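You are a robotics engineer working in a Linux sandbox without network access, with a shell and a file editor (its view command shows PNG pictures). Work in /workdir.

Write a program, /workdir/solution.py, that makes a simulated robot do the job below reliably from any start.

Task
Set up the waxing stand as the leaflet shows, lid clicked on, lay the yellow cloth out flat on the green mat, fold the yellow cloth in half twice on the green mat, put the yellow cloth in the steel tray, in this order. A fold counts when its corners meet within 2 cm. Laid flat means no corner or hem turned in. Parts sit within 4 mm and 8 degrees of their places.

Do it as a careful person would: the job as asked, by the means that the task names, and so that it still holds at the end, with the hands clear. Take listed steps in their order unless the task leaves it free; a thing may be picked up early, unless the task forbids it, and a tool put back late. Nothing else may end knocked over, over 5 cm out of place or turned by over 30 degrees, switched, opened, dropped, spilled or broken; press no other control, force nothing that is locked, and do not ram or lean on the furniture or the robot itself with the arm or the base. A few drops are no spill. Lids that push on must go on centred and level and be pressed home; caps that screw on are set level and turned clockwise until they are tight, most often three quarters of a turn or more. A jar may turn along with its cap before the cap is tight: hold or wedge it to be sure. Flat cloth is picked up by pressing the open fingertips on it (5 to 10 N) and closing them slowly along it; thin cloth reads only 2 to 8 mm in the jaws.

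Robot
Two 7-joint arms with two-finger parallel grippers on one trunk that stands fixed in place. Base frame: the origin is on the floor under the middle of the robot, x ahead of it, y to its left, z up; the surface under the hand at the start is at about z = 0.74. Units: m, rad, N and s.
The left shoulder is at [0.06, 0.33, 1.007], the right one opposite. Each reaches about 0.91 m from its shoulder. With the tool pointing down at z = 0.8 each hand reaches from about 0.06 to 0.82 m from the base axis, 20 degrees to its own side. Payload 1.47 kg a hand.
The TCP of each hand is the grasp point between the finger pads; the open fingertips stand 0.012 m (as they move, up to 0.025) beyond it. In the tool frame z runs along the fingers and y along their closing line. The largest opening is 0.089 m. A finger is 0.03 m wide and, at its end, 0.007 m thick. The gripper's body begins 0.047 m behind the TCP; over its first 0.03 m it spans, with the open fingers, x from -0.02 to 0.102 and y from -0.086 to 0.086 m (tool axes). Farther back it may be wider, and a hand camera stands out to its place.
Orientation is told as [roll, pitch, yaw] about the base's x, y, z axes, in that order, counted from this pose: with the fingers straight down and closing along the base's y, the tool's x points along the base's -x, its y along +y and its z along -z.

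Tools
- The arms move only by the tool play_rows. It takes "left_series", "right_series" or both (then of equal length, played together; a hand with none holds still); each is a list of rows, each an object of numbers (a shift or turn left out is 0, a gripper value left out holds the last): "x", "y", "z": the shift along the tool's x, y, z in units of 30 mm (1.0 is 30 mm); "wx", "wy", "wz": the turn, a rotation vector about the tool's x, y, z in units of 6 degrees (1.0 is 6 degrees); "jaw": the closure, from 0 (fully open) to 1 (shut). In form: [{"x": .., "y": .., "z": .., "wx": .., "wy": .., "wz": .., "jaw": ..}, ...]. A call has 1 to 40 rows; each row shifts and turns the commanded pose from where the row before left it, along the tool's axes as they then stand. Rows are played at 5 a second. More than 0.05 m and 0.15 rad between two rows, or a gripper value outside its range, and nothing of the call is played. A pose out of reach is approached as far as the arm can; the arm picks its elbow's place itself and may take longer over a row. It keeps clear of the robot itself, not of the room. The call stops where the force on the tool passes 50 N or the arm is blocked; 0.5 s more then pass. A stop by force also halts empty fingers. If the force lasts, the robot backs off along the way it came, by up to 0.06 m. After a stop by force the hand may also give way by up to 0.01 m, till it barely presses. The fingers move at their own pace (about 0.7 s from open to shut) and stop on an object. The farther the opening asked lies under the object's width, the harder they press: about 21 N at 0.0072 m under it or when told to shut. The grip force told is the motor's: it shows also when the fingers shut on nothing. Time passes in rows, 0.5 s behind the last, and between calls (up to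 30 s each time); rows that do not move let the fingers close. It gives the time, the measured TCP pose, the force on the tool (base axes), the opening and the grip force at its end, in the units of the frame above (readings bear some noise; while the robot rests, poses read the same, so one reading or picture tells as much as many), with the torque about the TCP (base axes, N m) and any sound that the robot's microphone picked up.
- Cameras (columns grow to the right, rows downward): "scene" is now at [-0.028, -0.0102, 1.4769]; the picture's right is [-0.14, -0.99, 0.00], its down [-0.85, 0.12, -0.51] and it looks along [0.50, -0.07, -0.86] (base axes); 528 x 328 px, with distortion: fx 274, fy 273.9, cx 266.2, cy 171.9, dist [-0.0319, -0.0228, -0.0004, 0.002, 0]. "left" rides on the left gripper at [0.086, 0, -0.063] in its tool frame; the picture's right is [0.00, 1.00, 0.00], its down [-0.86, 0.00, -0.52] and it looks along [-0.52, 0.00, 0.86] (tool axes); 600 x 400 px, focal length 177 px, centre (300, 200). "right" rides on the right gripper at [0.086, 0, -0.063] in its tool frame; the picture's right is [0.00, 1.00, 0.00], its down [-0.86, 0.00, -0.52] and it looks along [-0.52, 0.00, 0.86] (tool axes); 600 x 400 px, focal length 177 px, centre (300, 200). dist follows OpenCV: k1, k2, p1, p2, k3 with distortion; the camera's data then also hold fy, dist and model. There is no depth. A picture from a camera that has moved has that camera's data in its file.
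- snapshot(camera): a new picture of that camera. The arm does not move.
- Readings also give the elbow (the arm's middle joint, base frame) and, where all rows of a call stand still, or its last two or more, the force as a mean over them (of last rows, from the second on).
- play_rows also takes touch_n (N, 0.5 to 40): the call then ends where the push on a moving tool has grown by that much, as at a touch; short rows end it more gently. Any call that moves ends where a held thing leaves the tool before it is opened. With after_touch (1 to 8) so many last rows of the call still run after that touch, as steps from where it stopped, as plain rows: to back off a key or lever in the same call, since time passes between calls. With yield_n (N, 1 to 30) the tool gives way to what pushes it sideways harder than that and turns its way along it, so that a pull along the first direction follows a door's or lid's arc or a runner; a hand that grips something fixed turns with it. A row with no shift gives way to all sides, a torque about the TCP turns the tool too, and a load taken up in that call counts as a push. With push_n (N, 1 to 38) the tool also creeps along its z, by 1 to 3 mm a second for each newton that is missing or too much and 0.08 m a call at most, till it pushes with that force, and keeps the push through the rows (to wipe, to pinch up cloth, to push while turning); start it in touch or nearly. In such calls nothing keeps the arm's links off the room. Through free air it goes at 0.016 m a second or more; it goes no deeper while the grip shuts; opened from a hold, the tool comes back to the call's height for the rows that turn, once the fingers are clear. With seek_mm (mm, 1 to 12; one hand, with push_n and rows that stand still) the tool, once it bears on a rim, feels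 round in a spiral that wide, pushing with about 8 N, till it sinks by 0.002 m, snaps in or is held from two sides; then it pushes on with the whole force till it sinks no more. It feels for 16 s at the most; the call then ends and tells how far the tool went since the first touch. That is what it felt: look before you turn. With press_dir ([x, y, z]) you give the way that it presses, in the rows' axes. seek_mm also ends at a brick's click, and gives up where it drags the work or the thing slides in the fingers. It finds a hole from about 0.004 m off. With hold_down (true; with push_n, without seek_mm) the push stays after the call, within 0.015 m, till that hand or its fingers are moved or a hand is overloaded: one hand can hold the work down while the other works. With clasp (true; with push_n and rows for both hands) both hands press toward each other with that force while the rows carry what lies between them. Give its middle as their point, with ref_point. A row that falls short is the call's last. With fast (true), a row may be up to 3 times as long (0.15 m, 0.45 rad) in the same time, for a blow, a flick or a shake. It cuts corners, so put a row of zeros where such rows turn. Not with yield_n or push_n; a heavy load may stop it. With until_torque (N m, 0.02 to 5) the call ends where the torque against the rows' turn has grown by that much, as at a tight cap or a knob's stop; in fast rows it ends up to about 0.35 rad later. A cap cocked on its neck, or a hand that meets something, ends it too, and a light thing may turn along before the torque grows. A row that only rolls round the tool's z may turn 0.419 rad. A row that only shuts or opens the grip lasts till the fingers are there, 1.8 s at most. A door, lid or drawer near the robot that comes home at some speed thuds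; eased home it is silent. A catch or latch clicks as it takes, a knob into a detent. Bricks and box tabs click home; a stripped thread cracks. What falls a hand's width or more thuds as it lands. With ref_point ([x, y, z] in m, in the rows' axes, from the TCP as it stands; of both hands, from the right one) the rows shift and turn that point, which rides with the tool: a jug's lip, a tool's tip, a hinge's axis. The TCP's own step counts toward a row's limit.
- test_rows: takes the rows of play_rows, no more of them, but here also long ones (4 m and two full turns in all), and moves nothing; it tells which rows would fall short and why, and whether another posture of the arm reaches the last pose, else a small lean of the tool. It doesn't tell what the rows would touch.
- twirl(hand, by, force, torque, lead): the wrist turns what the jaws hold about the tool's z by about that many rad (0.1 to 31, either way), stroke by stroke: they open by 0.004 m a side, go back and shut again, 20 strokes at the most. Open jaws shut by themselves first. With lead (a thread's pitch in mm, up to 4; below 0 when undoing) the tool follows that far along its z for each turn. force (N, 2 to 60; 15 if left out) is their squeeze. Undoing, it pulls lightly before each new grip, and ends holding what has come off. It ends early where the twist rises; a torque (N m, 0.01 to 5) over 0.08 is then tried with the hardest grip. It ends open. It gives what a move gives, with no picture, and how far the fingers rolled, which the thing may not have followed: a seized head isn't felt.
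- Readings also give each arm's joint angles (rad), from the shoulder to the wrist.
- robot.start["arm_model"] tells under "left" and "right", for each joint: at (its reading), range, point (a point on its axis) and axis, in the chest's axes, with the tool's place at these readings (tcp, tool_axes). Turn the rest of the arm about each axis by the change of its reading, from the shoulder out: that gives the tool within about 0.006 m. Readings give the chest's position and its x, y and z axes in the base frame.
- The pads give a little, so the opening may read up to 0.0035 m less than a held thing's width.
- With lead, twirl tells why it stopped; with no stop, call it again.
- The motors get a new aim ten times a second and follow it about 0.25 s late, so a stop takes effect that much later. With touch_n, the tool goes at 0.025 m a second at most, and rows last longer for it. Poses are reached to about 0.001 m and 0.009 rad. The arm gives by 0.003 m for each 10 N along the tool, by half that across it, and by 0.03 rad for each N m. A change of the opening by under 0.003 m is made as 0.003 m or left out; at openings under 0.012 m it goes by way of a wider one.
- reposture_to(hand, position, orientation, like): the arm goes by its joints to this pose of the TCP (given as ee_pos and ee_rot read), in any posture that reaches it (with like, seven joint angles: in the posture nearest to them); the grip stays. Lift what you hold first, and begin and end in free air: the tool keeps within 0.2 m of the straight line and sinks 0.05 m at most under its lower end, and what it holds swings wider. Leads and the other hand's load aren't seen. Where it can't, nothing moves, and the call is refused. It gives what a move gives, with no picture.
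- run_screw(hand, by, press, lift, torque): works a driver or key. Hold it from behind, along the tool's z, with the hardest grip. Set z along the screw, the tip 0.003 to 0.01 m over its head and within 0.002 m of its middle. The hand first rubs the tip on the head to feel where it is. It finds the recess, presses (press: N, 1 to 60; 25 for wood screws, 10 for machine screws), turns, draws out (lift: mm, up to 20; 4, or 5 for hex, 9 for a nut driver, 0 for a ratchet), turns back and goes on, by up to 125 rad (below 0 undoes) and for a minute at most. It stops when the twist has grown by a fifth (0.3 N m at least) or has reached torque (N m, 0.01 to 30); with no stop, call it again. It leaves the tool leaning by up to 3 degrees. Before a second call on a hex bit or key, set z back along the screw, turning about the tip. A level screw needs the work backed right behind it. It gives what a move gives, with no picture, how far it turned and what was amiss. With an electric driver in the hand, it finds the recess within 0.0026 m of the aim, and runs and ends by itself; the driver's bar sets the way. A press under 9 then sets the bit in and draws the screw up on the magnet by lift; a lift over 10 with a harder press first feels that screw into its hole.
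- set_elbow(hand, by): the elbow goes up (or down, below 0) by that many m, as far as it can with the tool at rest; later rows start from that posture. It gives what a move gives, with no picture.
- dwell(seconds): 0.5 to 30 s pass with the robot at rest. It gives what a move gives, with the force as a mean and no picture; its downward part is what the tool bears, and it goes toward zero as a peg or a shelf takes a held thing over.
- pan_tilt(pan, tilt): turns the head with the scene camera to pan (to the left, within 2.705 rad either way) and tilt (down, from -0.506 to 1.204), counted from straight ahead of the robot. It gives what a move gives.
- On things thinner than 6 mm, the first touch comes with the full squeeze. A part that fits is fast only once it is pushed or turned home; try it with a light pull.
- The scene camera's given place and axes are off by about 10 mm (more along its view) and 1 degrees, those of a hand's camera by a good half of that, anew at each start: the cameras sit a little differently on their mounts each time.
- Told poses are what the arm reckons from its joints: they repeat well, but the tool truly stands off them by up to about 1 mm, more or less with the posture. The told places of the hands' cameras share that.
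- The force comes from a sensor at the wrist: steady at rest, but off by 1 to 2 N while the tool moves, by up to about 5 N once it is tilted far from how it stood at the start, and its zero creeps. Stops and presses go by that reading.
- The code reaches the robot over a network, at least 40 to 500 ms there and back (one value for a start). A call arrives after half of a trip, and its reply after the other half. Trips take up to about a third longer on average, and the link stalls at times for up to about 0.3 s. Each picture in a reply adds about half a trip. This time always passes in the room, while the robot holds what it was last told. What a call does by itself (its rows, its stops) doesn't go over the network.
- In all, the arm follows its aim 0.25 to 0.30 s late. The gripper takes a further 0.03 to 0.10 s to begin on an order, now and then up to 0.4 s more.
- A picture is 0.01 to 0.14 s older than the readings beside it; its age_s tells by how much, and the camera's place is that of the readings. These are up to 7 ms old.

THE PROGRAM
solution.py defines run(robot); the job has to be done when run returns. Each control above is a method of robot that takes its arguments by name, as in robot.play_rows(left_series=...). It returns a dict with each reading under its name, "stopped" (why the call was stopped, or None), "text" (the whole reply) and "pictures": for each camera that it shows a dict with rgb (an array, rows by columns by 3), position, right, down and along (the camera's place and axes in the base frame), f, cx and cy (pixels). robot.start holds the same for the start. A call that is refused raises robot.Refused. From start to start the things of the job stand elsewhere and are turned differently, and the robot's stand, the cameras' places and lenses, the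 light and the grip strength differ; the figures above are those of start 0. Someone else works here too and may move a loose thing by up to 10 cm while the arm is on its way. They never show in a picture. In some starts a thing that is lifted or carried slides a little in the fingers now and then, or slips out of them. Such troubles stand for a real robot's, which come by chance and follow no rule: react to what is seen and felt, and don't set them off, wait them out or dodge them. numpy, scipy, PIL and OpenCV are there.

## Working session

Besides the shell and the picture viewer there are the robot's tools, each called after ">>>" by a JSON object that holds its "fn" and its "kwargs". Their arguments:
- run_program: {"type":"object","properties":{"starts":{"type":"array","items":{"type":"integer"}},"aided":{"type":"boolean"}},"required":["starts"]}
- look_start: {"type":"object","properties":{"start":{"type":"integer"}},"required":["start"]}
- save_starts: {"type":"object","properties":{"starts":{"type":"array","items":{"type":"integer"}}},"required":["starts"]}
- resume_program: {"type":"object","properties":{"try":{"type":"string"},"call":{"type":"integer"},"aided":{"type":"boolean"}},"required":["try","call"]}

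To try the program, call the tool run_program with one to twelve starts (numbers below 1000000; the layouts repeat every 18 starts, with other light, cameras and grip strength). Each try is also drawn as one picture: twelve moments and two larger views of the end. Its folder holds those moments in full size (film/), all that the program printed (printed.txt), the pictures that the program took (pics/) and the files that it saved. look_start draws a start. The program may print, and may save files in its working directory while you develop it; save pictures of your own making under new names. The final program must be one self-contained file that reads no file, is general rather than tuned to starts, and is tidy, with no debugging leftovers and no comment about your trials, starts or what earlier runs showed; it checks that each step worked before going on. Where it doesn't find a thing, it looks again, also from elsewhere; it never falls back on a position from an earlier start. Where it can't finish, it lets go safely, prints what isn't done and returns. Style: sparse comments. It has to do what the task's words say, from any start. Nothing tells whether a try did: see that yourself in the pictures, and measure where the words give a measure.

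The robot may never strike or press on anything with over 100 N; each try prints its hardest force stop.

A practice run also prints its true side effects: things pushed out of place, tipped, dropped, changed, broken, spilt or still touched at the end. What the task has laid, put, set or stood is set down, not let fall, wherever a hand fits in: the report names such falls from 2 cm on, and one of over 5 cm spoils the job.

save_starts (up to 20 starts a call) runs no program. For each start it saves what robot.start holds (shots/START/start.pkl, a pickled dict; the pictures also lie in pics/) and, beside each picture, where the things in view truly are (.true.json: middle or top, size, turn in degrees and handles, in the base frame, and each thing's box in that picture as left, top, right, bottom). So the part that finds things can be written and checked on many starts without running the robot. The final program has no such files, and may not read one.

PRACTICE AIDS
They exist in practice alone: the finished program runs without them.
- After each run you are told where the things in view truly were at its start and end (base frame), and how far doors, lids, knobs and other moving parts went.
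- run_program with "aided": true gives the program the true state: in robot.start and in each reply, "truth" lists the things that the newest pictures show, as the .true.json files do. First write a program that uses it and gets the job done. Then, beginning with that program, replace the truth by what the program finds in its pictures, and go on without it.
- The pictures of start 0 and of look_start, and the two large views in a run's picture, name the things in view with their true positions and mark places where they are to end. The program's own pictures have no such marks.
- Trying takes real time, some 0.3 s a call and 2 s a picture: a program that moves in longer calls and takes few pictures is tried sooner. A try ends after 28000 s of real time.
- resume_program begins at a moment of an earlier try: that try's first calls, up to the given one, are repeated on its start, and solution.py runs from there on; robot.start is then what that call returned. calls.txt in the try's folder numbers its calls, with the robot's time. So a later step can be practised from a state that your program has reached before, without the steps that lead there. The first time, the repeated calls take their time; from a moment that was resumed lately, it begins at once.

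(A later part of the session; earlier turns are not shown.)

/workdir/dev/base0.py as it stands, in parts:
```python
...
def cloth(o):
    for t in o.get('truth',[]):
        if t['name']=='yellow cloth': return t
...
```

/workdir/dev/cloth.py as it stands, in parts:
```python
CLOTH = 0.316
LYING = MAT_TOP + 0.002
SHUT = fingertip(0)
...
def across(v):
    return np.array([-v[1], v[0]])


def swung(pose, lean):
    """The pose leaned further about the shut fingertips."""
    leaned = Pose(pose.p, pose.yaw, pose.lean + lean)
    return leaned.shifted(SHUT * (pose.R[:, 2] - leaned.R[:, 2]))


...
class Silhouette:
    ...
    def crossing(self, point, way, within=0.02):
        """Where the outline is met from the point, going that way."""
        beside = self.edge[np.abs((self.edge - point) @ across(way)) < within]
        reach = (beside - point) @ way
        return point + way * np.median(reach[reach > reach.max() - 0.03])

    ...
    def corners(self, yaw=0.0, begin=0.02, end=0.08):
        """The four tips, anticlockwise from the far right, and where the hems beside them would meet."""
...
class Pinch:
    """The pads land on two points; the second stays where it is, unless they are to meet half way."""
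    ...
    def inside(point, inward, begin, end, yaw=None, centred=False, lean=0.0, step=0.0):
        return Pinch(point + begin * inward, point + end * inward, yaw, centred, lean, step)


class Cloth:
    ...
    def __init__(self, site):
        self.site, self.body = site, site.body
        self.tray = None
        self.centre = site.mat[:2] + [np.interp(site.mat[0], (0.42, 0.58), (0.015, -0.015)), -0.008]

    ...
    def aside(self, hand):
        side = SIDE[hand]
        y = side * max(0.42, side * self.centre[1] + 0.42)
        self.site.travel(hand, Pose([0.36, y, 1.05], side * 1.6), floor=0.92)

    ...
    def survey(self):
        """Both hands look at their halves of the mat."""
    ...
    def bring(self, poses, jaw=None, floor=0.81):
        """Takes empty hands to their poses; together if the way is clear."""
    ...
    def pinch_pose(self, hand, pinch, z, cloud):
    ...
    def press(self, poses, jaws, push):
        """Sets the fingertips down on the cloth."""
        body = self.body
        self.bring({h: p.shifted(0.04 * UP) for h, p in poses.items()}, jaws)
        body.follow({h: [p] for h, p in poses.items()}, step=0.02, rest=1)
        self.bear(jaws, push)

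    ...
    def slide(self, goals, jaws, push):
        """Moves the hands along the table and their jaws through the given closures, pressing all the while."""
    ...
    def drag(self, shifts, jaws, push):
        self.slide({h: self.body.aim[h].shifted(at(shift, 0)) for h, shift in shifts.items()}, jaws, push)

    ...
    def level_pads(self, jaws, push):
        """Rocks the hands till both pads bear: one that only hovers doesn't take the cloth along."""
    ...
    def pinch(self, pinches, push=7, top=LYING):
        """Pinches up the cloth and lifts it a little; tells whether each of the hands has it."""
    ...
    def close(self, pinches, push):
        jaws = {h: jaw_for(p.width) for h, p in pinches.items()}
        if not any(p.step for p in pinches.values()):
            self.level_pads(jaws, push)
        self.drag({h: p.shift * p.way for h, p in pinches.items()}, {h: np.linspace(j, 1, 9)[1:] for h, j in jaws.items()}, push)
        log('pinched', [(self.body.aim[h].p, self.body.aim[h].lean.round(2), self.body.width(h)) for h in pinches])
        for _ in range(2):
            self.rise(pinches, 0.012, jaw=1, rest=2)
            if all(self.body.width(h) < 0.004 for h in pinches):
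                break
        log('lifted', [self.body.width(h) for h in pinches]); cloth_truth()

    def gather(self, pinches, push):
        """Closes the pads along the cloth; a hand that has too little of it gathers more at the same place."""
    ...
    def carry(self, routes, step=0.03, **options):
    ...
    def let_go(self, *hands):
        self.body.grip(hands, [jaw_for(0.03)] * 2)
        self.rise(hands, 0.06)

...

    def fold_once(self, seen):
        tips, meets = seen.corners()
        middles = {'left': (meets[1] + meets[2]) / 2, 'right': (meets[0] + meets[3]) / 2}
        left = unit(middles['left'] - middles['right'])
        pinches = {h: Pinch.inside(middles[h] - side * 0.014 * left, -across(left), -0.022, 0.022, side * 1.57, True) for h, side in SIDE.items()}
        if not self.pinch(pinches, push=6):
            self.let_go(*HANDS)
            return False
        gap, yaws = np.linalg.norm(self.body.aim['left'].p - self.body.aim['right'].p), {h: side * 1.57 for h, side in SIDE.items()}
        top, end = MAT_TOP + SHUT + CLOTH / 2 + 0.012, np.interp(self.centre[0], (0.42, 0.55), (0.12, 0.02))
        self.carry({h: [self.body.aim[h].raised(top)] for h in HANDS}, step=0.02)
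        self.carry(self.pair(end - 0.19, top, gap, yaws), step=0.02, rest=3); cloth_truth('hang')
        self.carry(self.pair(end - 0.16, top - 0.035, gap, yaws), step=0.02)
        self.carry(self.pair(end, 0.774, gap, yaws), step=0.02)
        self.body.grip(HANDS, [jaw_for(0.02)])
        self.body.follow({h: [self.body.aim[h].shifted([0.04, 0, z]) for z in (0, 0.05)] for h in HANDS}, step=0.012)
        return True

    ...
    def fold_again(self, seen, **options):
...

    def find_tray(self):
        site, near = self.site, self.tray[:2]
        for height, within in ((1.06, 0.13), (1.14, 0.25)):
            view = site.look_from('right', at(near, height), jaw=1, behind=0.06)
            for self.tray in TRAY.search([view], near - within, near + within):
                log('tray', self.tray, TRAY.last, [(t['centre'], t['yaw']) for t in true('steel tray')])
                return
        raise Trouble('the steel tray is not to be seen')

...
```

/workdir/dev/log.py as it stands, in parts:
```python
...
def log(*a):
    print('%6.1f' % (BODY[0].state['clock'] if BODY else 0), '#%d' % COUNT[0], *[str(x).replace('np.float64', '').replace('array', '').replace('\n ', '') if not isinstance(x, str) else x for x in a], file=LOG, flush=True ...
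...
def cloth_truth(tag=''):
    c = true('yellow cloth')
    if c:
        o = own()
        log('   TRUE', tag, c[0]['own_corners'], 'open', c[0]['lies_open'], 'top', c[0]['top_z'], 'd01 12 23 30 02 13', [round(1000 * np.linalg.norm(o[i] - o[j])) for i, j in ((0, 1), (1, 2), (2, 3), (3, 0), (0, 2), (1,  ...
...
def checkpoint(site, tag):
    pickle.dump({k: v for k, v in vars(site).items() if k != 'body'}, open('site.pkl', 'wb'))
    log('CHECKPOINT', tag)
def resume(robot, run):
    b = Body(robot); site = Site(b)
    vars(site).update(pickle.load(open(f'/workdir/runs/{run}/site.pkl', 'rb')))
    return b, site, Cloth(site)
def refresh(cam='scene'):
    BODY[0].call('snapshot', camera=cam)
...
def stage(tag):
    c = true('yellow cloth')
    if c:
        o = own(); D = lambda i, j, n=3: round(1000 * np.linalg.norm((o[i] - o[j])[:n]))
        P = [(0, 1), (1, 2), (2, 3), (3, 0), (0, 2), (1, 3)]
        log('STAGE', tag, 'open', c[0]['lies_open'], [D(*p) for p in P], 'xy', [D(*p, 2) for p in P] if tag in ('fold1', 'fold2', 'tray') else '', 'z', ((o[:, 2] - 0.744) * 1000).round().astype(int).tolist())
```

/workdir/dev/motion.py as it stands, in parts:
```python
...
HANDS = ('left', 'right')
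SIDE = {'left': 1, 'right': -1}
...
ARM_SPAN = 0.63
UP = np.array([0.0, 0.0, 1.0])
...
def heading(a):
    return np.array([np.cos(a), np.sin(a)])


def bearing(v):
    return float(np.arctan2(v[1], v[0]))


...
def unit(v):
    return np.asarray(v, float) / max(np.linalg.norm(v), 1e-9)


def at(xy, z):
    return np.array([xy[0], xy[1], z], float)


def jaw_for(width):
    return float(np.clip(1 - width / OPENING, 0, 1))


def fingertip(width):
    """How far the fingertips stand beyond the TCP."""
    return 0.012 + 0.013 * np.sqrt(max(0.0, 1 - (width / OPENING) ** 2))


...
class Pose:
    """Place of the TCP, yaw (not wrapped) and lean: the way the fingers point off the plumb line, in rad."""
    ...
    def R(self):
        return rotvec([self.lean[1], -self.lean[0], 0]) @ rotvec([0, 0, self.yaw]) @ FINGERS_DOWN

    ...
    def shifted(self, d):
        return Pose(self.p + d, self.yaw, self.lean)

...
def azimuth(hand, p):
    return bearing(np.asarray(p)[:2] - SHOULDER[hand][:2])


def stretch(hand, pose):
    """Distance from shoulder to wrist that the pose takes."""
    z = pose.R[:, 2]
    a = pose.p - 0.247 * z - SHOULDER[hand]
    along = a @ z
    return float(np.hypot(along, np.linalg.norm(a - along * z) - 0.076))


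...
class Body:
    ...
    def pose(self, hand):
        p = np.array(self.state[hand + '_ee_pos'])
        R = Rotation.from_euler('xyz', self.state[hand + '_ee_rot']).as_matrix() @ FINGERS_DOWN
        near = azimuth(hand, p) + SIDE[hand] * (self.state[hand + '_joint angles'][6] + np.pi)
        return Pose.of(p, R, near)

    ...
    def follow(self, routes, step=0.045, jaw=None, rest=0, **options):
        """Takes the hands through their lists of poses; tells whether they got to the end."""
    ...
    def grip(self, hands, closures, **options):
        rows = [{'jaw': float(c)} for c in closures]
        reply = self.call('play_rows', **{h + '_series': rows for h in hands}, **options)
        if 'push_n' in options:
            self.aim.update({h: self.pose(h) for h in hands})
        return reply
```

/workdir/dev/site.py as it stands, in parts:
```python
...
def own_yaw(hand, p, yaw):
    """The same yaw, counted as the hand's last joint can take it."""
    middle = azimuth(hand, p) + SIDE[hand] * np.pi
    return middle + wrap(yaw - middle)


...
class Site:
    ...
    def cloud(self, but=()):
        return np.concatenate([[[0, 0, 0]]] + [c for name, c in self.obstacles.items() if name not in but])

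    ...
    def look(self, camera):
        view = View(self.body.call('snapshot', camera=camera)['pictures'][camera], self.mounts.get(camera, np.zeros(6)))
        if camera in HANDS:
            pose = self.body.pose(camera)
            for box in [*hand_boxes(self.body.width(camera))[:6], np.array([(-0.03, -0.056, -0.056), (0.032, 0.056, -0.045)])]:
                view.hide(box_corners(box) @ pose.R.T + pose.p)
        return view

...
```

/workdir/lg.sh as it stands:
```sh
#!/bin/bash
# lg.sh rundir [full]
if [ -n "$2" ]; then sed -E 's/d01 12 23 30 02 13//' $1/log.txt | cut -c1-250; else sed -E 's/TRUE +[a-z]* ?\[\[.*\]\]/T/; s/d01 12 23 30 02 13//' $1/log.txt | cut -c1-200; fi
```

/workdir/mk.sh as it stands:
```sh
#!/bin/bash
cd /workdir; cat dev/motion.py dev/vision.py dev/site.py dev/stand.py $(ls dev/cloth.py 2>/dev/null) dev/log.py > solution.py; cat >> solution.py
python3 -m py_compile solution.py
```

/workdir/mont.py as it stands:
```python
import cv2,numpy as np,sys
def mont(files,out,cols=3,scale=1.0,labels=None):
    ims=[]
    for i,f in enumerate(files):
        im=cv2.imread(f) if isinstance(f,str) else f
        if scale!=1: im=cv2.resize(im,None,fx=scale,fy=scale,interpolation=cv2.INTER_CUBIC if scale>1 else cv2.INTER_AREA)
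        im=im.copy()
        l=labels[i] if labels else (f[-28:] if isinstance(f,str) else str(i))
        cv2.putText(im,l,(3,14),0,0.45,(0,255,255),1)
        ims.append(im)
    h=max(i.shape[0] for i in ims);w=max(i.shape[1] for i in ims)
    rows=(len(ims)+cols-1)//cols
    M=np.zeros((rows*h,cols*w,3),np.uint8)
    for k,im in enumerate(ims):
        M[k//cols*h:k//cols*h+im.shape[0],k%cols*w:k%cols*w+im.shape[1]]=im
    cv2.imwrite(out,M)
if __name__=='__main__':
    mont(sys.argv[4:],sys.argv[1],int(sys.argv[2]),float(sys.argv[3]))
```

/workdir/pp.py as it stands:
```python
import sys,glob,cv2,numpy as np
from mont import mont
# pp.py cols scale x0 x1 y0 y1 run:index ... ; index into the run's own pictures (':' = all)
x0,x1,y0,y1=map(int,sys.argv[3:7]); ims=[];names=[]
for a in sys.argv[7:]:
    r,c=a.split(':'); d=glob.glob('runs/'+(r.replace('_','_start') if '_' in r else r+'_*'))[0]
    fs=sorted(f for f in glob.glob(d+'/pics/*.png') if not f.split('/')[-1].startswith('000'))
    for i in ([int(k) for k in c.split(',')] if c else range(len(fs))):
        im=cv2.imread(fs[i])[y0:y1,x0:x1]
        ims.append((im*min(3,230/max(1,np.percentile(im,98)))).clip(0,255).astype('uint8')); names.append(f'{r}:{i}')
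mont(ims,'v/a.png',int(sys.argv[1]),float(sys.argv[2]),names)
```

View /workdir/v/a.png

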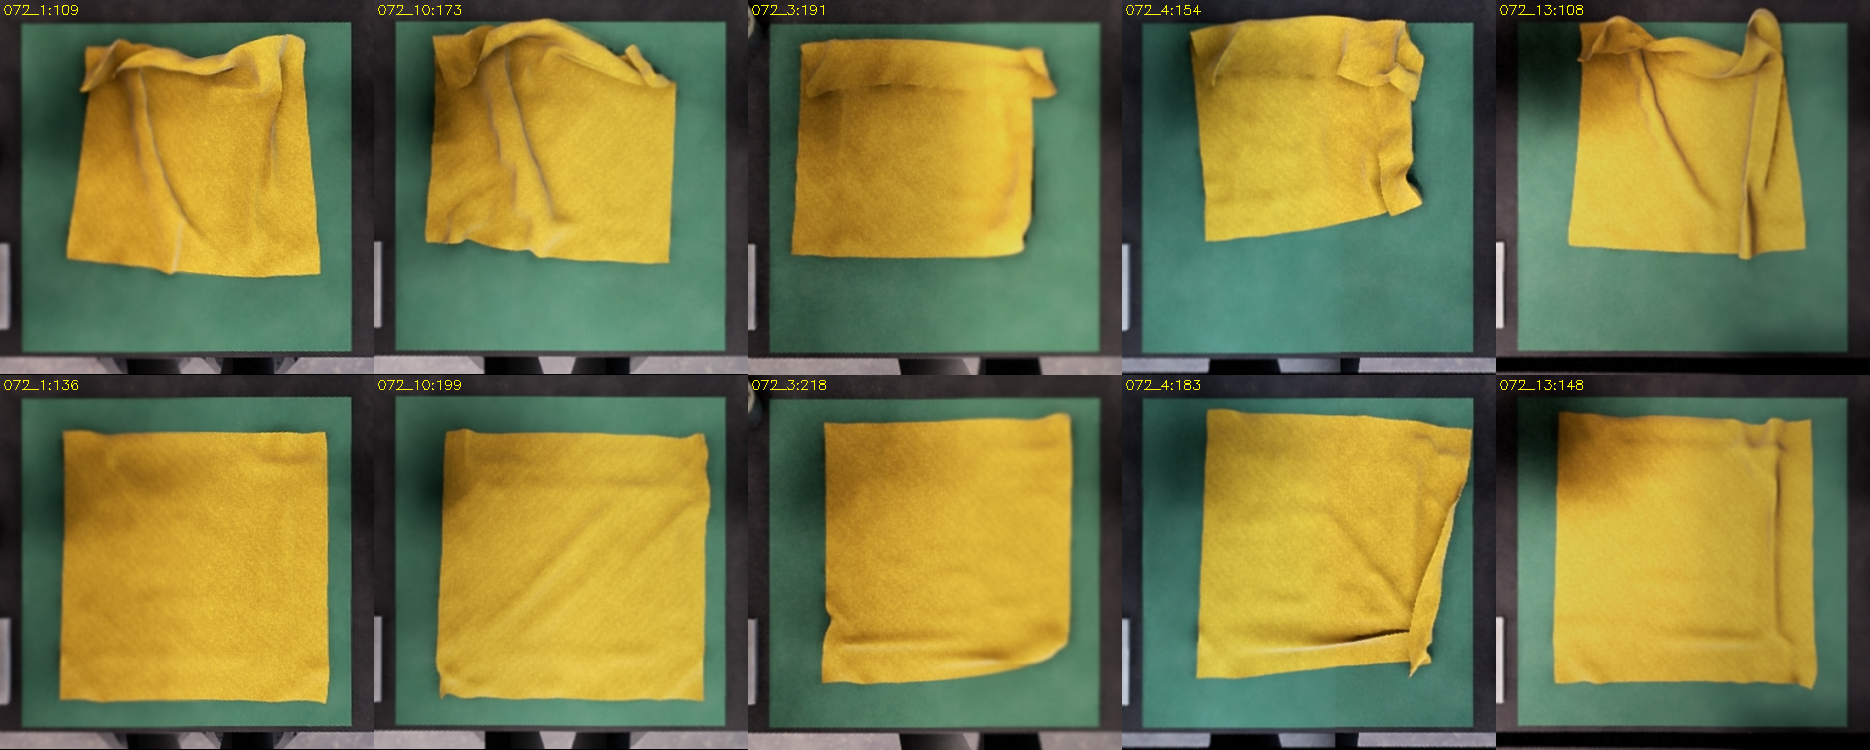

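```bash
cd /workdir; for d in $(ls -d runs/0[4-7]*); do grep -B1 -H -E "STAGE (fold2|tray)" $d/log.txt 2>/dev/null | sed -E 's/runs.//; s/.log.txt//; s/d01 12.*//; s/STAGE//' | cut -c1-190; done | head -50
```

```text
057_start17- 400.5 #184    TRUE  [[0.545, -0.014, 0.75], [0.547, -0.02, 0.744], [0.555, -0.012, 0.765], [0.555, -0.004, 0.75]] open 0.25 top 0.769 
057_start17: 400.5 #184  fold2 open 0.25 [9, 24, 17, 14, 18, 19] xy [6, 11, 8, 14, 10, 18] z [6, 0, 21, 6]
--
057_start17- 432.9 #201    TRUE down [[0.56, -0.353, 0.75], [0.567, -0.36, 0.745], [0.576, -0.361, 0.767], [0.572, -0.351, 0.752]] open 0.25 top 0.776 
057_start17: 439.2 #205  tray open 0.26 [11, 25, 19, 12, 25, 12] xy [10, 9, 11, 12, 18, 10] z [6, 1, 24, 8]
057_start6- 334.6 #161    TRUE  [[0.423, 0.003, 0.75], [0.416, 0.004, 0.745], [0.409, 0.0, 0.745], [0.448, -0.028, 0.743]] open 0.25 top 0.767 
057_start6: 334.6 #161  fold2 open 0.25 [9, 8, 48, 40, 15, 45] xy [7, 8, 48, 40, 14, 45] z [6, 1, 1, -1]
--
057_start6- 366.4 #178    TRUE down [[0.413, -0.346, 0.752], [0.424, -0.33, 0.746], [0.419, -0.329, 0.746], [0.42, -0.355, 0.744]] open 0.24 top 0.775 
057_start6: 372.9 #182  tray open 0.26 [20, 4, 26, 14, 19, 25] xy [19, 4, 26, 12, 18, 25] z [8, 2, 2, 0]
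057_start8- 356.7 #158    TRUE  [[0.408, 0.047, 0.744], [0.497, 0.037, 0.744], [0.507, 0.015, 0.744], [0.432, 0.044, 0.744]] open 0.27 top 0.806 
057_start8: 356.7 #158  fold2 open 0.27 [90, 24, 80, 24, 104, 65] xy [90, 24, 80, 24, 104, 65] z [0, 0, 0, 0]
--
057_start8- 389.4 #175    TRUE down [[0.417, -0.348, 0.753], [0.504, -0.205, 0.741], [0.538, -0.181, 0.744], [0.439, -0.323, 0.745]] open 0.34 top 0.786 
057_start8: 396.1 #179  tray open 0.35 [169, 41, 173, 34, 207, 136] xy [169, 41, 173, 33, 206, 136] z [9, -3, 1, 1]
```

```bash
cd /workdir; cat > dev/run_x.py <<'E'
@guarded
def run(robot):
    b,site,c=resume(robot,'072_start1'); checkpoint(site,'')
    seen=c.survey()
    c.fold_once(seen); seen=c.survey(); stage('fold1')
    c.fold_again(seen); seen=c.survey(); stage('fold2')
E
./mk.sh < dev/run_x.py
```

```text
(no output)
```

>>> {"fn": "resume_program", "kwargs": {"try": "072_start1", "call": 136, "aided": true}}

```text
start 1: the program ran to its end; ended at 448 s after 51 calls; force stops 0; side effects: none; picture: runs/088_start1/film.png
truly, at the start (base frame, m): wax pot middle [0.611, 0.297, 0.769], turned 100.0 degrees; felt dauber middle [0.787, 0.364, 0.777], turned -57.0 degrees; billet rest middle [0.67, 0.366, 0.767], turned 3.0 degrees; billet rest middle [0.548, 0.354, 0.767], turned 21.0 degrees; sample billet middle [0.752, 0.532, 0.752], turned 158.0 degrees; pot lid middle [0.632, 0.469, 0.748], turned 85.0 degrees; yellow cloth middle [0.579, -0.31, 0.763], its own corners [[0.543, -0.287, 0.745], [0.561, -0.412, 0.774], [0.59, -0.331, 0.774], [0.642, -0.185, 0.741]], 28% lying open; green mat top [0.585, 0.045, 0.743], turned -90.0 degrees; steel tray middle [0.551, -0.322, 0.752], turned -67.0 degrees
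truly, at the end (base frame, m): wax pot middle [0.611, 0.297, 0.769], turned 100.0 degrees; felt dauber middle [0.787, 0.364, 0.777], turned -57.0 degrees; billet rest middle [0.67, 0.366, 0.767], turned 3.0 degrees; billet rest middle [0.548, 0.354, 0.767], turned 21.0 degrees; sample billet middle [0.752, 0.532, 0.752], turned 158.0 degrees; pot lid middle [0.632, 0.469, 0.748], turned 85.0 degrees; yellow cloth middle [0.523, 0.014, 0.75], its own corners [[0.435, 0.085, 0.746], [0.453, 0.089, 0.745], [0.47, 0.077, 0.744], [0.46, 0.103, 0.746]], 26% lying open; green mat top [0.585, 0.045, 0.743], turned -90.0 degrees; wax tray top [0.551, -0.322, 0.744], turned -67.0 degrees; steel tray middle [0.551, -0.322, 0.752], turned -67.0 degrees; leaflet middle [0.961, 0.299, 0.873], turned -91.0 degrees
```

```bash
cd /workdir; ./lg.sh $(ls -d runs/* | tail -1) 1 | cut -c1-200; python3 pp.py 4 0.75 0 600 0 400 088:2,3,4,5,6,7
```

```text
 316.7 #0 CHECKPOINT 
 319.0 #3 survey 0.997 True blunt [3. 4. 3. 6.] sides [306. 314. 311. 315.]
 319.0 #3    TRUE  [[0.74, 0.19, 0.744], [0.425, 0.194, 0.746], [0.417, -0.119, 0.744], [0.732, -0.116, 0.753]] open 0.98 top 0.753  [315, 313, 315, 306, 447, 436]
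 327.7 #6   imbalance [ 0.24 -0.09] [(6.4), (6.2)]
 332.3 #7 pinched [(([0.5827, 0.178 , 0.7694]), ([0.01, 0.  ]), 0.0021), (([ 0.5809, -0.108 ,  0.7691]), ([0., 0.]), 0.0021)]
 333.9 #8 lifted [0.0021, 0.0021]
 333.9 #8    TRUE  [[0.726, 0.192, 0.744], [0.439, 0.195, 0.745], [0.435, -0.121, 0.744], [0.719, -0.12, 0.754]] open 0.91 top 0.763  [287, 316, 284, 312, 427, 422]
 340.5 #10    TRUE hang [[0.402, 0.195, 0.767], [0.386, 0.192, 0.768], [0.392, -0.118, 0.767], [0.4, -0.112, 0.77]] open 0.09 top 0.924  [16, 310, 10, 307, 313, 304]
 352.9 #17 survey 0.509 True blunt [3. 5. 2. 3.] sides [312. 158. 314. 155.]
 352.9 #17    TRUE  [[0.446, 0.195, 0.747], [0.445, 0.192, 0.748], [0.446, -0.122, 0.744], [0.448, -0.119, 0.744]] open 0.5 top 0.752  [3, 314, 4, 314, 317, 311]
 352.9 #17 STAGE fold1 open 0.5 [3, 314, 4, 314, 317, 311] xy [3, 314, 4, 314, 317, 311] z [3, 4, 0, 0]
 352.9 #17 fold 2 [0.4409 0.0355] [0.5988 0.0375] right
 368.6 #22   imbalance [-0.22] [(5.8)]
 374.3 #24   imbalance [0.1] [(5.8)]
 383.6 #25 pinched [(([0.4591, 0.0379, 0.7709]), ([0.16, 0.  ]), 0.0057)]
 385.2 #26 lifted [0.0023]
 385.2 #26    TRUE  [[0.425, 0.167, 0.747], [0.429, 0.161, 0.747], [0.435, -0.1, 0.744], [0.438, -0.104, 0.744]] open 0.47 top 0.773  [7, 261, 5, 271, 267, 265]
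 397.9 #32   imbalance [0.65] [(6.3)]
 399.9 #33   imbalance [-0.46] [(7.7)]
 401.7 #34   imbalance [-0.29] [(8.0)]
 403.5 #35   imbalance [-0.12] [(6.6)]
 411.7 #36 pinched [(([0.5863, 0.0367, 0.7706]), ([ 0.01, -0.  ]), 0.0071)]
 414.9 #38 lifted [0.0023]
 414.9 #38    TRUE  [[0.437, 0.168, 0.747], [0.444, 0.162, 0.748], [0.451, -0.098, 0.745], [0.448, -0.103, 0.744]] open 0.42 top 0.788  [9, 260, 6, 271, 266, 265]
 420.4 #41    TRUE hang [[0.447, 0.159, 0.761], [0.463, 0.166, 0.772], [0.462, 0.12, 0.774], [0.463, 0.142, 0.761]] open 0.09 top 0.935  [21, 46, 26, 23, 44, 26]
 428.6 #45    TRUE down [[0.444, 0.095, 0.748], [0.461, 0.097, 0.746], [0.469, 0.077, 0.744], [0.46, 0.104, 0.745]] open 0.23 top 0.78  [17, 22, 28, 19, 31, 7]
 446.5 #51 survey 0.257 True blunt [ 5. 13. 17.  2.] sides [146. 161. 137. 154.]
 446.5 #51    TRUE  [[0.435, 0.085, 0.746], [0.453, 0.089, 0.745], [0.47, 0.077, 0.744], [0.46, 0.103, 0.746]] open 0.26 top 0.772  [18, 21, 28, 31, 36, 16]
 446.5 #51 STAGE fold2 open 0.26 [18, 21, 28, 31, 36, 16] xy [18, 21, 28, 31, 36, 16] z [2, 1, 0, 2]
```

View /workdir/v/a.png

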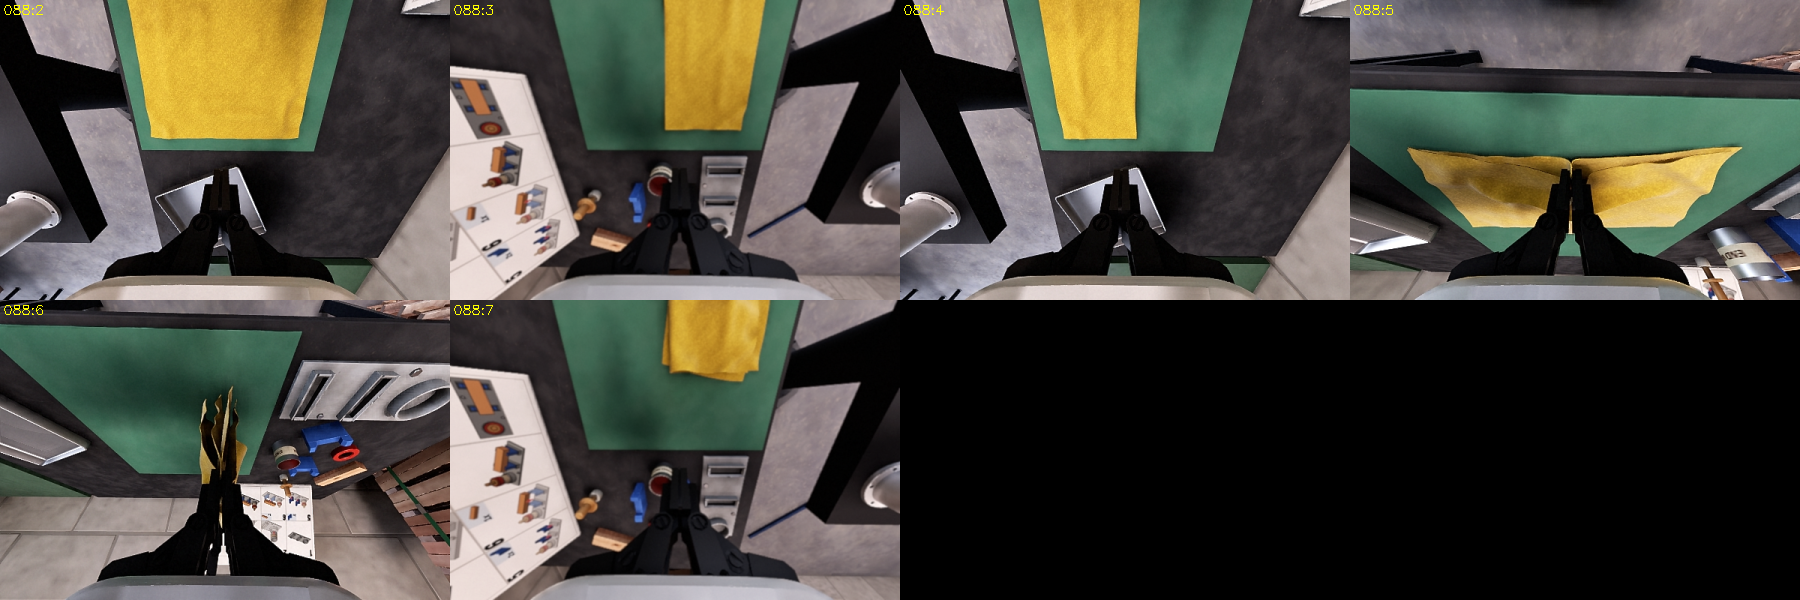

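```bash
cd /workdir; python3 pp.py 3 1.5 150 550 0 300 088:6,7,8; ls runs/088_start1/film; cat runs/072_start13/printed.txt | head -5; for d in runs/057_start* runs/072_start*; do echo $d $(grep -A1 -m1 hanging $d/log.txt | tail -1 | sed -E 's/.*TRUE +//; s/open.*//'); done
```

```text
00_0s.png
01_31s.png
02_48s.png
03_74s.png
04_102s.png
05_125s.png
06_159s.png
07_195s.png
08_244s.png
09_308s.png
10_363s.png
11_448s.png
runs/057_start1 [[0.295, 0.023, 0.893], [0.419, 0.206, 1.051], [0.391, 0.028, 0.83], [0.405, -0.107, 0.998]]
runs/057_start10 [[0.387, 0.0, 0.946], [0.379, 0.153, 1.051], [0.353, -0.017, 0.822], [0.364, -0.154, 0.996]]
runs/057_start11 [[0.299, -0.069, 0.9], [0.419, 0.103, 1.048], [0.401, -0.071, 0.836], [0.409, -0.213, 1.004]]
runs/057_start13 [[0.159, -0.236, 0.888], [0.244, -0.046, 1.041], [0.241, -0.222, 0.827], [0.255, -0.359, 0.994]]
runs/057_start15 [[0.344, -0.027, 0.896], [0.464, 0.145, 1.003], [0.445, -0.018, 0.843], [0.449, -0.156, 1.012]]
runs/057_start17 [[0.574, -0.065, 0.911], [0.44, -0.252, 1.033], [0.511, -0.048, 0.819], [0.511, 0.14, 1.046]]
runs/057_start2 [[0.25, -0.007, 0.869], [0.335, 0.215, 0.942], [0.317, 0.081, 0.886], [0.369, -0.097, 1.013]]
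runs/057_start3 [[0.28, 0.134, 0.953], [0.343, 0.253, 1.042], [0.334, 0.075, 0.839], [0.329, -0.055, 1.009]]
runs/057_start4 [[0.282, -0.105, 0.991], [0.242, -0.203, 0.902], [0.267, -0.064, 0.812], [0.299, 0.097, 1.037]]
runs/057_start6 [[0.17, -0.082, 0.906], [0.281, 0.105, 1.058], [0.267, -0.058, 0.837], [0.282, -0.194, 1.004]]
runs/057_start8 [[0.215, -0.012, 0.919], [0.325, 0.164, 1.047], [0.291, -0.003, 0.838], [0.323, -0.149, 0.999]]
runs/057_start9 [[0.169, -0.102, 0.926], [0.268, 0.045, 1.036], [0.226, -0.114, 0.831], [0.26, -0.252, 1.007]]
runs/072_start1 [[0.297, 0.031, 0.893], [0.413, 0.21, 1.048], [0.421, 0.013, 0.819], [0.406, -0.104, 1.001]]
runs/072_start10 [[0.373, -0.013, 0.91], [0.369, 0.152, 1.047], [0.37, -0.02, 0.818], [0.365, -0.152, 0.994]]
runs/072_start13 [[0.206, -0.143, 0.977], [0.284, -0.068, 1.038], [0.261, -0.223, 0.811], [0.256, -0.34, 1.0]]
runs/072_start17 [[0.407, -0.102, 0.84], [0.482, 0.12, 0.958], [0.481, -0.025, 0.856], [0.508, -0.19, 1.002]]
runs/072_start3 [[0.335, 0.138, 0.977], [0.337, 0.269, 1.027], [0.323, 0.075, 0.828], [0.321, -0.067, 1.003]]
runs/072_start4 [[0.16, -0.084, 0.891], [0.288, 0.129, 1.017], [0.302, -0.101, 0.815], [0.284, -0.205, 1.0]]
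runs/072_start9 [[0.236, -0.15, 0.873], [0.175, -0.277, 1.021], [0.236, -0.143, 0.864], [0.256, 0.034, 1.003]]
```

View /workdir/v/a.png

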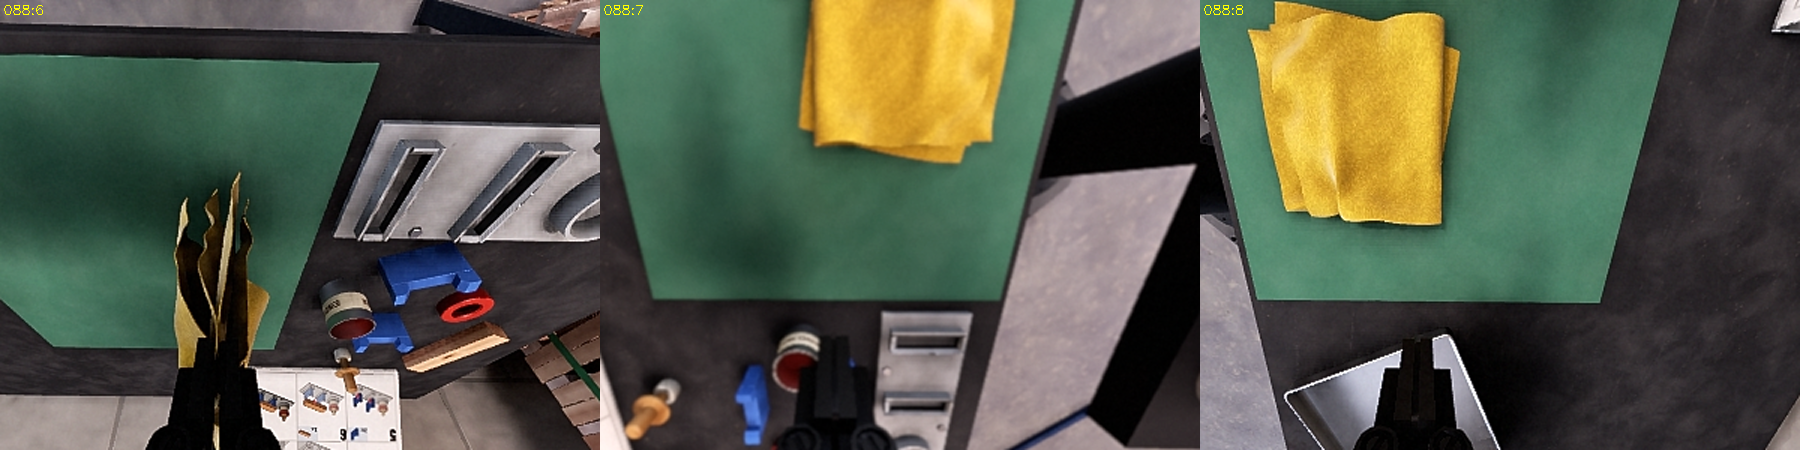

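```bash
cd /workdir; cp dev/cloth.py dev/cloth_v3.py; python3 - <<'E'
s=open('dev/cloth.py').read()
a=s.index("    def fold_once(self"); b=s.index("    def find_tray(self")
new='''    def fold(self, way, end):
        """Lifts the cloth by the line between the hands and lays both halves down together, going that way."""
        body, poses = self.body, self.pinched
        middle = np.mean([p.p + SHUT * p.R[:, 2] for p in poses.values()], 0)[:2]

        def to(*points, **options):
            self.carry({h: [self.leaning(h, p.shifted(at(xy - middle, z))) for xy, z in points] for h, p in poses.items()}, step=0.02, **options)

        top = CLOTH / 2 + 0.011
        to((middle, top))
        to((end - 0.19 * way, top), rest=3); refresh('right'); cloth_truth('hang')
        to((end - 0.16 * way, top - 0.035), (end, 0.005)); cloth_truth('down')
        body.grip(HANDS, [jaw_for(0.02)])
        body.follow({h: [self.leaning(h, body.aim[h].shifted(at(0.04 * way, z))) for z in (0, 0.05)] for h in HANDS}, step=0.012)

    @staticmethod
    def leaning(hand, pose):
        way = pose.R[:2, 0] * np.sign(pose.R[:2, 0] @ heading(azimuth(hand, pose.p)))
        for lean in np.arange(0, 0.6, 0.02):
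            if stretch(hand, swung(pose, lean * way)) < ARM_SPAN:
                break
        return swung(pose, lean * way)

    def fold_once(self, seen, offset=0.007):
        """The far half goes below and is left a little longer, so that its hem can be pinched afterwards."""
        meets = seen.corners()[1]
        middles = {'left': (meets[1] + meets[2]) / 2, 'right': (meets[0] + meets[3]) / 2}
        left = unit(middles['left'] - middles['right'])
        ahead = -across(left)
        if not self.pinch({h: Pinch.inside(middles[h] - side * 0.014 * left - (offset + 0.0015) / 2 * ahead, ahead, -0.022, 0.022, side * 1.57, True)
                           for h, side in SIDE.items()}):
            self.let_go(*HANDS)
            return False
        self.fold(ahead, self.centre + [np.interp(self.centre[0], (0.42, 0.55), (0.12, 0.02)), 0])
        return True

    def fold_again(self, seen, back=0.0, lean=0.4, inset=0.002, width=0.044):
        body = self.body
        meets = seen.corners(begin=0.015, end=0.07)[1]
        hem, fold = (meets[2] + meets[3]) / 2, (meets[0] + meets[1]) / 2
        left = unit(meets[1] + meets[2] - meets[0] - meets[3])
        ahead, middle = -across(left), (hem + fold) / 2
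        hem, fold = seen.crossing(middle, -ahead), seen.crossing(middle, ahead)
        near, far = HANDS if fold[1] < 0 and fold[0] > 0.6 or fold[1] < -0.15 else HANDS[::-1]
        log('fold 2', hem, fold, near)
        pinches = {h: Pinch.inside(p, left, -width / 2, width / 2, SIDE[h] * np.pi, True) for h, p in ((near, hem), (far, fold - 0.013 * ahead))}
        jaws = {h: jaw_for(width) for h in HANDS}
        edge = Pose(at(hem + (inset + 0.015 * np.cos(lean)) * ahead, LYING + 0.015 * np.sin(lean)), own_yaw(near, hem, bearing(ahead)), lean * ahead)
        poses = {near: edge.shifted(-(fingertip(width) + 0.003) * edge.R[:, 2]), far: self.pinch_pose(far, pinches[far], LYING + 0.004, self.site.cloud())}
        if back:
            self.aside(far)
            flat = Pose(at(hem + (inset + 0.015 - back) * ahead, LYING + 0.004 + fingertip(width)), edge.yaw)
            self.press({near: flat}, {near: jaws[near]}, 5)
            self.level_pads({near: jaws[near]}, 5)
            self.drag({near: back * ahead}, {near: [jaws[near]] * 3}, 5)
            rocked = swung(body.aim[near], lean * ahead).shifted(at(-0.015 * (1 - np.cos(lean)) * ahead, 0.015 * np.sin(lean)))
            self.slide({near: rocked}, {near: [jaws[near]] * 6}, 6)
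            self.press({far: poses[far]}, jaws, 7)
        else:
            self.press(poses, jaws, 7)
        self.site.look(near)
        if not self.gather(pinches, 7):
            self.let_go(*HANDS)
            return False
        self.site.look(near)
        self.fold(-left, middle - 0.08 * left)
        return True

'''
s=s[:a]+new+s[b:]
s=s.replace('''        log('pinched', [(self.body''','''        self.pinched.update({h: self.body.aim[h] for h in pinches})
        log('pinched', [(self.body''')
s=s.replace("        self.tray = None\n","        self.tray, self.pinched = None, {}\n")
s=s.replace('''        self.bring({h: p.shifted(0.04 * UP) for h, p in poses.items()}, jaws)
''','''        self.bring({h: p.shifted(0.04 * UP) for h, p in poses.items()}, {h: jaws[h] for h in poses})
''')
open('dev/cloth.py','w').write(s)
E
cat > dev/run_x.py <<'E'
@guarded
def run(robot):
    b,site,c=resume(robot,'072_start1'); checkpoint(site,'')
    seen=c.survey()
    c.fold_once(seen); seen=c.survey(); stage('fold1')
    c.fold_again(seen); seen=c.survey(); stage('fold2')
E
./mk.sh < dev/run_x.py
```

```text
(no output)
```

>>> {"fn": "resume_program", "kwargs": {"try": "072_start1", "call": 136, "aided": true}}

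```text
start 1: the program ran to its end; ended at 426 s after 42 calls; force stops 0; side effects: none; picture: runs/089_start1/film.png
truly, at the start (base frame, m): wax pot middle [0.611, 0.297, 0.769], turned 100.0 degrees; felt dauber middle [0.787, 0.364, 0.777], turned -57.0 degrees; billet rest middle [0.67, 0.366, 0.767], turned 3.0 degrees; billet rest middle [0.548, 0.354, 0.767], turned 21.0 degrees; sample billet middle [0.752, 0.532, 0.752], turned 158.0 degrees; pot lid middle [0.632, 0.469, 0.748], turned 85.0 degrees; yellow cloth middle [0.579, -0.31, 0.763], its own corners [[0.543, -0.287, 0.745], [0.561, -0.412, 0.774], [0.59, -0.331, 0.774], [0.642, -0.185, 0.741]], 28% lying open; green mat top [0.585, 0.045, 0.743], turned -90.0 degrees; steel tray middle [0.551, -0.322, 0.752], turned -67.0 degrees
truly, at the end (base frame, m): wax pot middle [0.611, 0.297, 0.769], turned 100.0 degrees; felt dauber middle [0.787, 0.364, 0.777], turned -57.0 degrees; billet rest middle [0.67, 0.366, 0.767], turned 3.0 degrees; billet rest middle [0.548, 0.354, 0.767], turned 21.0 degrees; sample billet middle [0.752, 0.532, 0.752], turned 158.0 degrees; pot lid middle [0.632, 0.469, 0.748], turned 85.0 degrees; yellow cloth middle [0.531, 0.022, 0.747], its own corners [[0.448, 0.098, 0.752], [0.484, 0.108, 0.746], [0.442, 0.077, 0.744], [0.45, 0.096, 0.749]], 28% lying open; green mat top [0.585, 0.045, 0.743], turned -90.0 degrees; wax tray top [0.551, -0.322, 0.744], turned -67.0 degrees; steel tray middle [0.551, -0.322, 0.752], turned -67.0 degrees; leaflet middle [0.961, 0.299, 0.873], turned -91.0 degrees
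```

```bash
cd /workdir; ./lg.sh $(ls -d runs/* | tail -1) 1 | cut -c1-200 | tail -22; python3 pp.py 3 1.2 100 500 0 330 089:6,7,8,9,10
```

```text
 336.9 #7 pinched [(([0.5775, 0.1772, 0.7695]), ([ 0., -0.]), 0.0021), (([ 0.5772, -0.108 ,  0.769 ]), ([ 0., -0.]), 0.0053)]
 338.8 #8 lifted [0.0021, 0.0021]
 338.8 #8    TRUE  [[0.736, 0.189, 0.744], [0.447, 0.195, 0.745], [0.436, -0.119, 0.744], [0.716, -0.119, 0.754]] open 0.9 top 0.762  [289, 314, 280, 309, 430, 414]
 345.4 #11    TRUE hang [[0.423, 0.19, 0.757], [0.398, 0.2, 0.784], [0.401, -0.112, 0.766], [0.411, -0.115, 0.771]] open 0.1 top 0.924  [38, 313, 12, 306, 303, 316]
 352.3 #14    TRUE down [[0.434, 0.187, 0.746], [0.462, 0.199, 0.745], [0.448, -0.115, 0.744], [0.458, -0.123, 0.744]] open 0.5 top 0.762  [30, 314, 13, 311, 302, 322]
 360.3 #19 survey 0.518 True blunt [4. 6. 7. 8.] sides [308. 169. 306. 153.]
 360.3 #19    TRUE  [[0.434, 0.187, 0.746], [0.462, 0.198, 0.745], [0.451, -0.116, 0.745], [0.458, -0.123, 0.744]] open 0.51 top 0.756  [30, 314, 10, 311, 303, 321]
 360.3 #19 STAGE fold1 open 0.51 [30, 314, 10, 311, 303, 321] xy [30, 314, 10, 311, 303, 321] z [2, 1, 1, 0]
 360.3 #19 fold 2 [0.4408 0.0302] [0.5983 0.0367] right
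 376.1 #24   imbalance [0.38 0.48] [(6.0), (7.8)]
 378.7 #25   imbalance [ 0.11 -0.32] [(6.3), (6.2)]
 380.7 #26   imbalance [-0.04 -0.32] [(6.3), (6.0)]
 382.6 #27   imbalance [-0.11 -0.32] [(6.2), (7.4)]
 384.4 #28   imbalance [0.09 0.16] [(6.3), (7.4)]
 393.6 #29 pinched [(([0.4467, 0.0347, 0.7726]), ([0.4 , 0.03]), 0.0061), (([0.5884, 0.038 , 0.7706]), ([0.01, 0.01]), 0.0071)]
 395.8 #30 lifted [0.0023, 0.0017]
 395.8 #30    TRUE  [[0.435, 0.175, 0.747], [0.466, 0.181, 0.745], [0.45, -0.102, 0.744], [0.455, -0.113, 0.744]] open 0.47 top 0.77  [32, 283, 12, 289, 277, 294]
 402.2 #34    TRUE hang [[0.437, 0.147, 0.765], [0.476, 0.158, 0.76], [0.442, 0.136, 0.784], [0.446, 0.142, 0.769]] open 0.07 top 0.927  [41, 47, 17, 11, 23, 35]
 408.0 #36    TRUE down [[0.448, 0.099, 0.752], [0.484, 0.111, 0.746], [0.442, 0.077, 0.744], [0.449, 0.096, 0.748]] open 0.26 top 0.765  [38, 54, 21, 5, 24, 38]
 423.9 #42 survey 0.277 True blunt [7. 2. 6. 8.] sides [151. 169. 155. 157.]
 423.9 #42    TRUE  [[0.448, 0.098, 0.752], [0.484, 0.108, 0.746], [0.442, 0.077, 0.744], [0.45, 0.096, 0.749]] open 0.28 top 0.76  [38, 52, 21, 4, 23, 36]
 423.9 #42 STAGE fold2 open 0.28 [38, 52, 21, 4, 23, 36] xy [37, 52, 21, 3, 22, 36] z [8, 2, 0, 5]
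```

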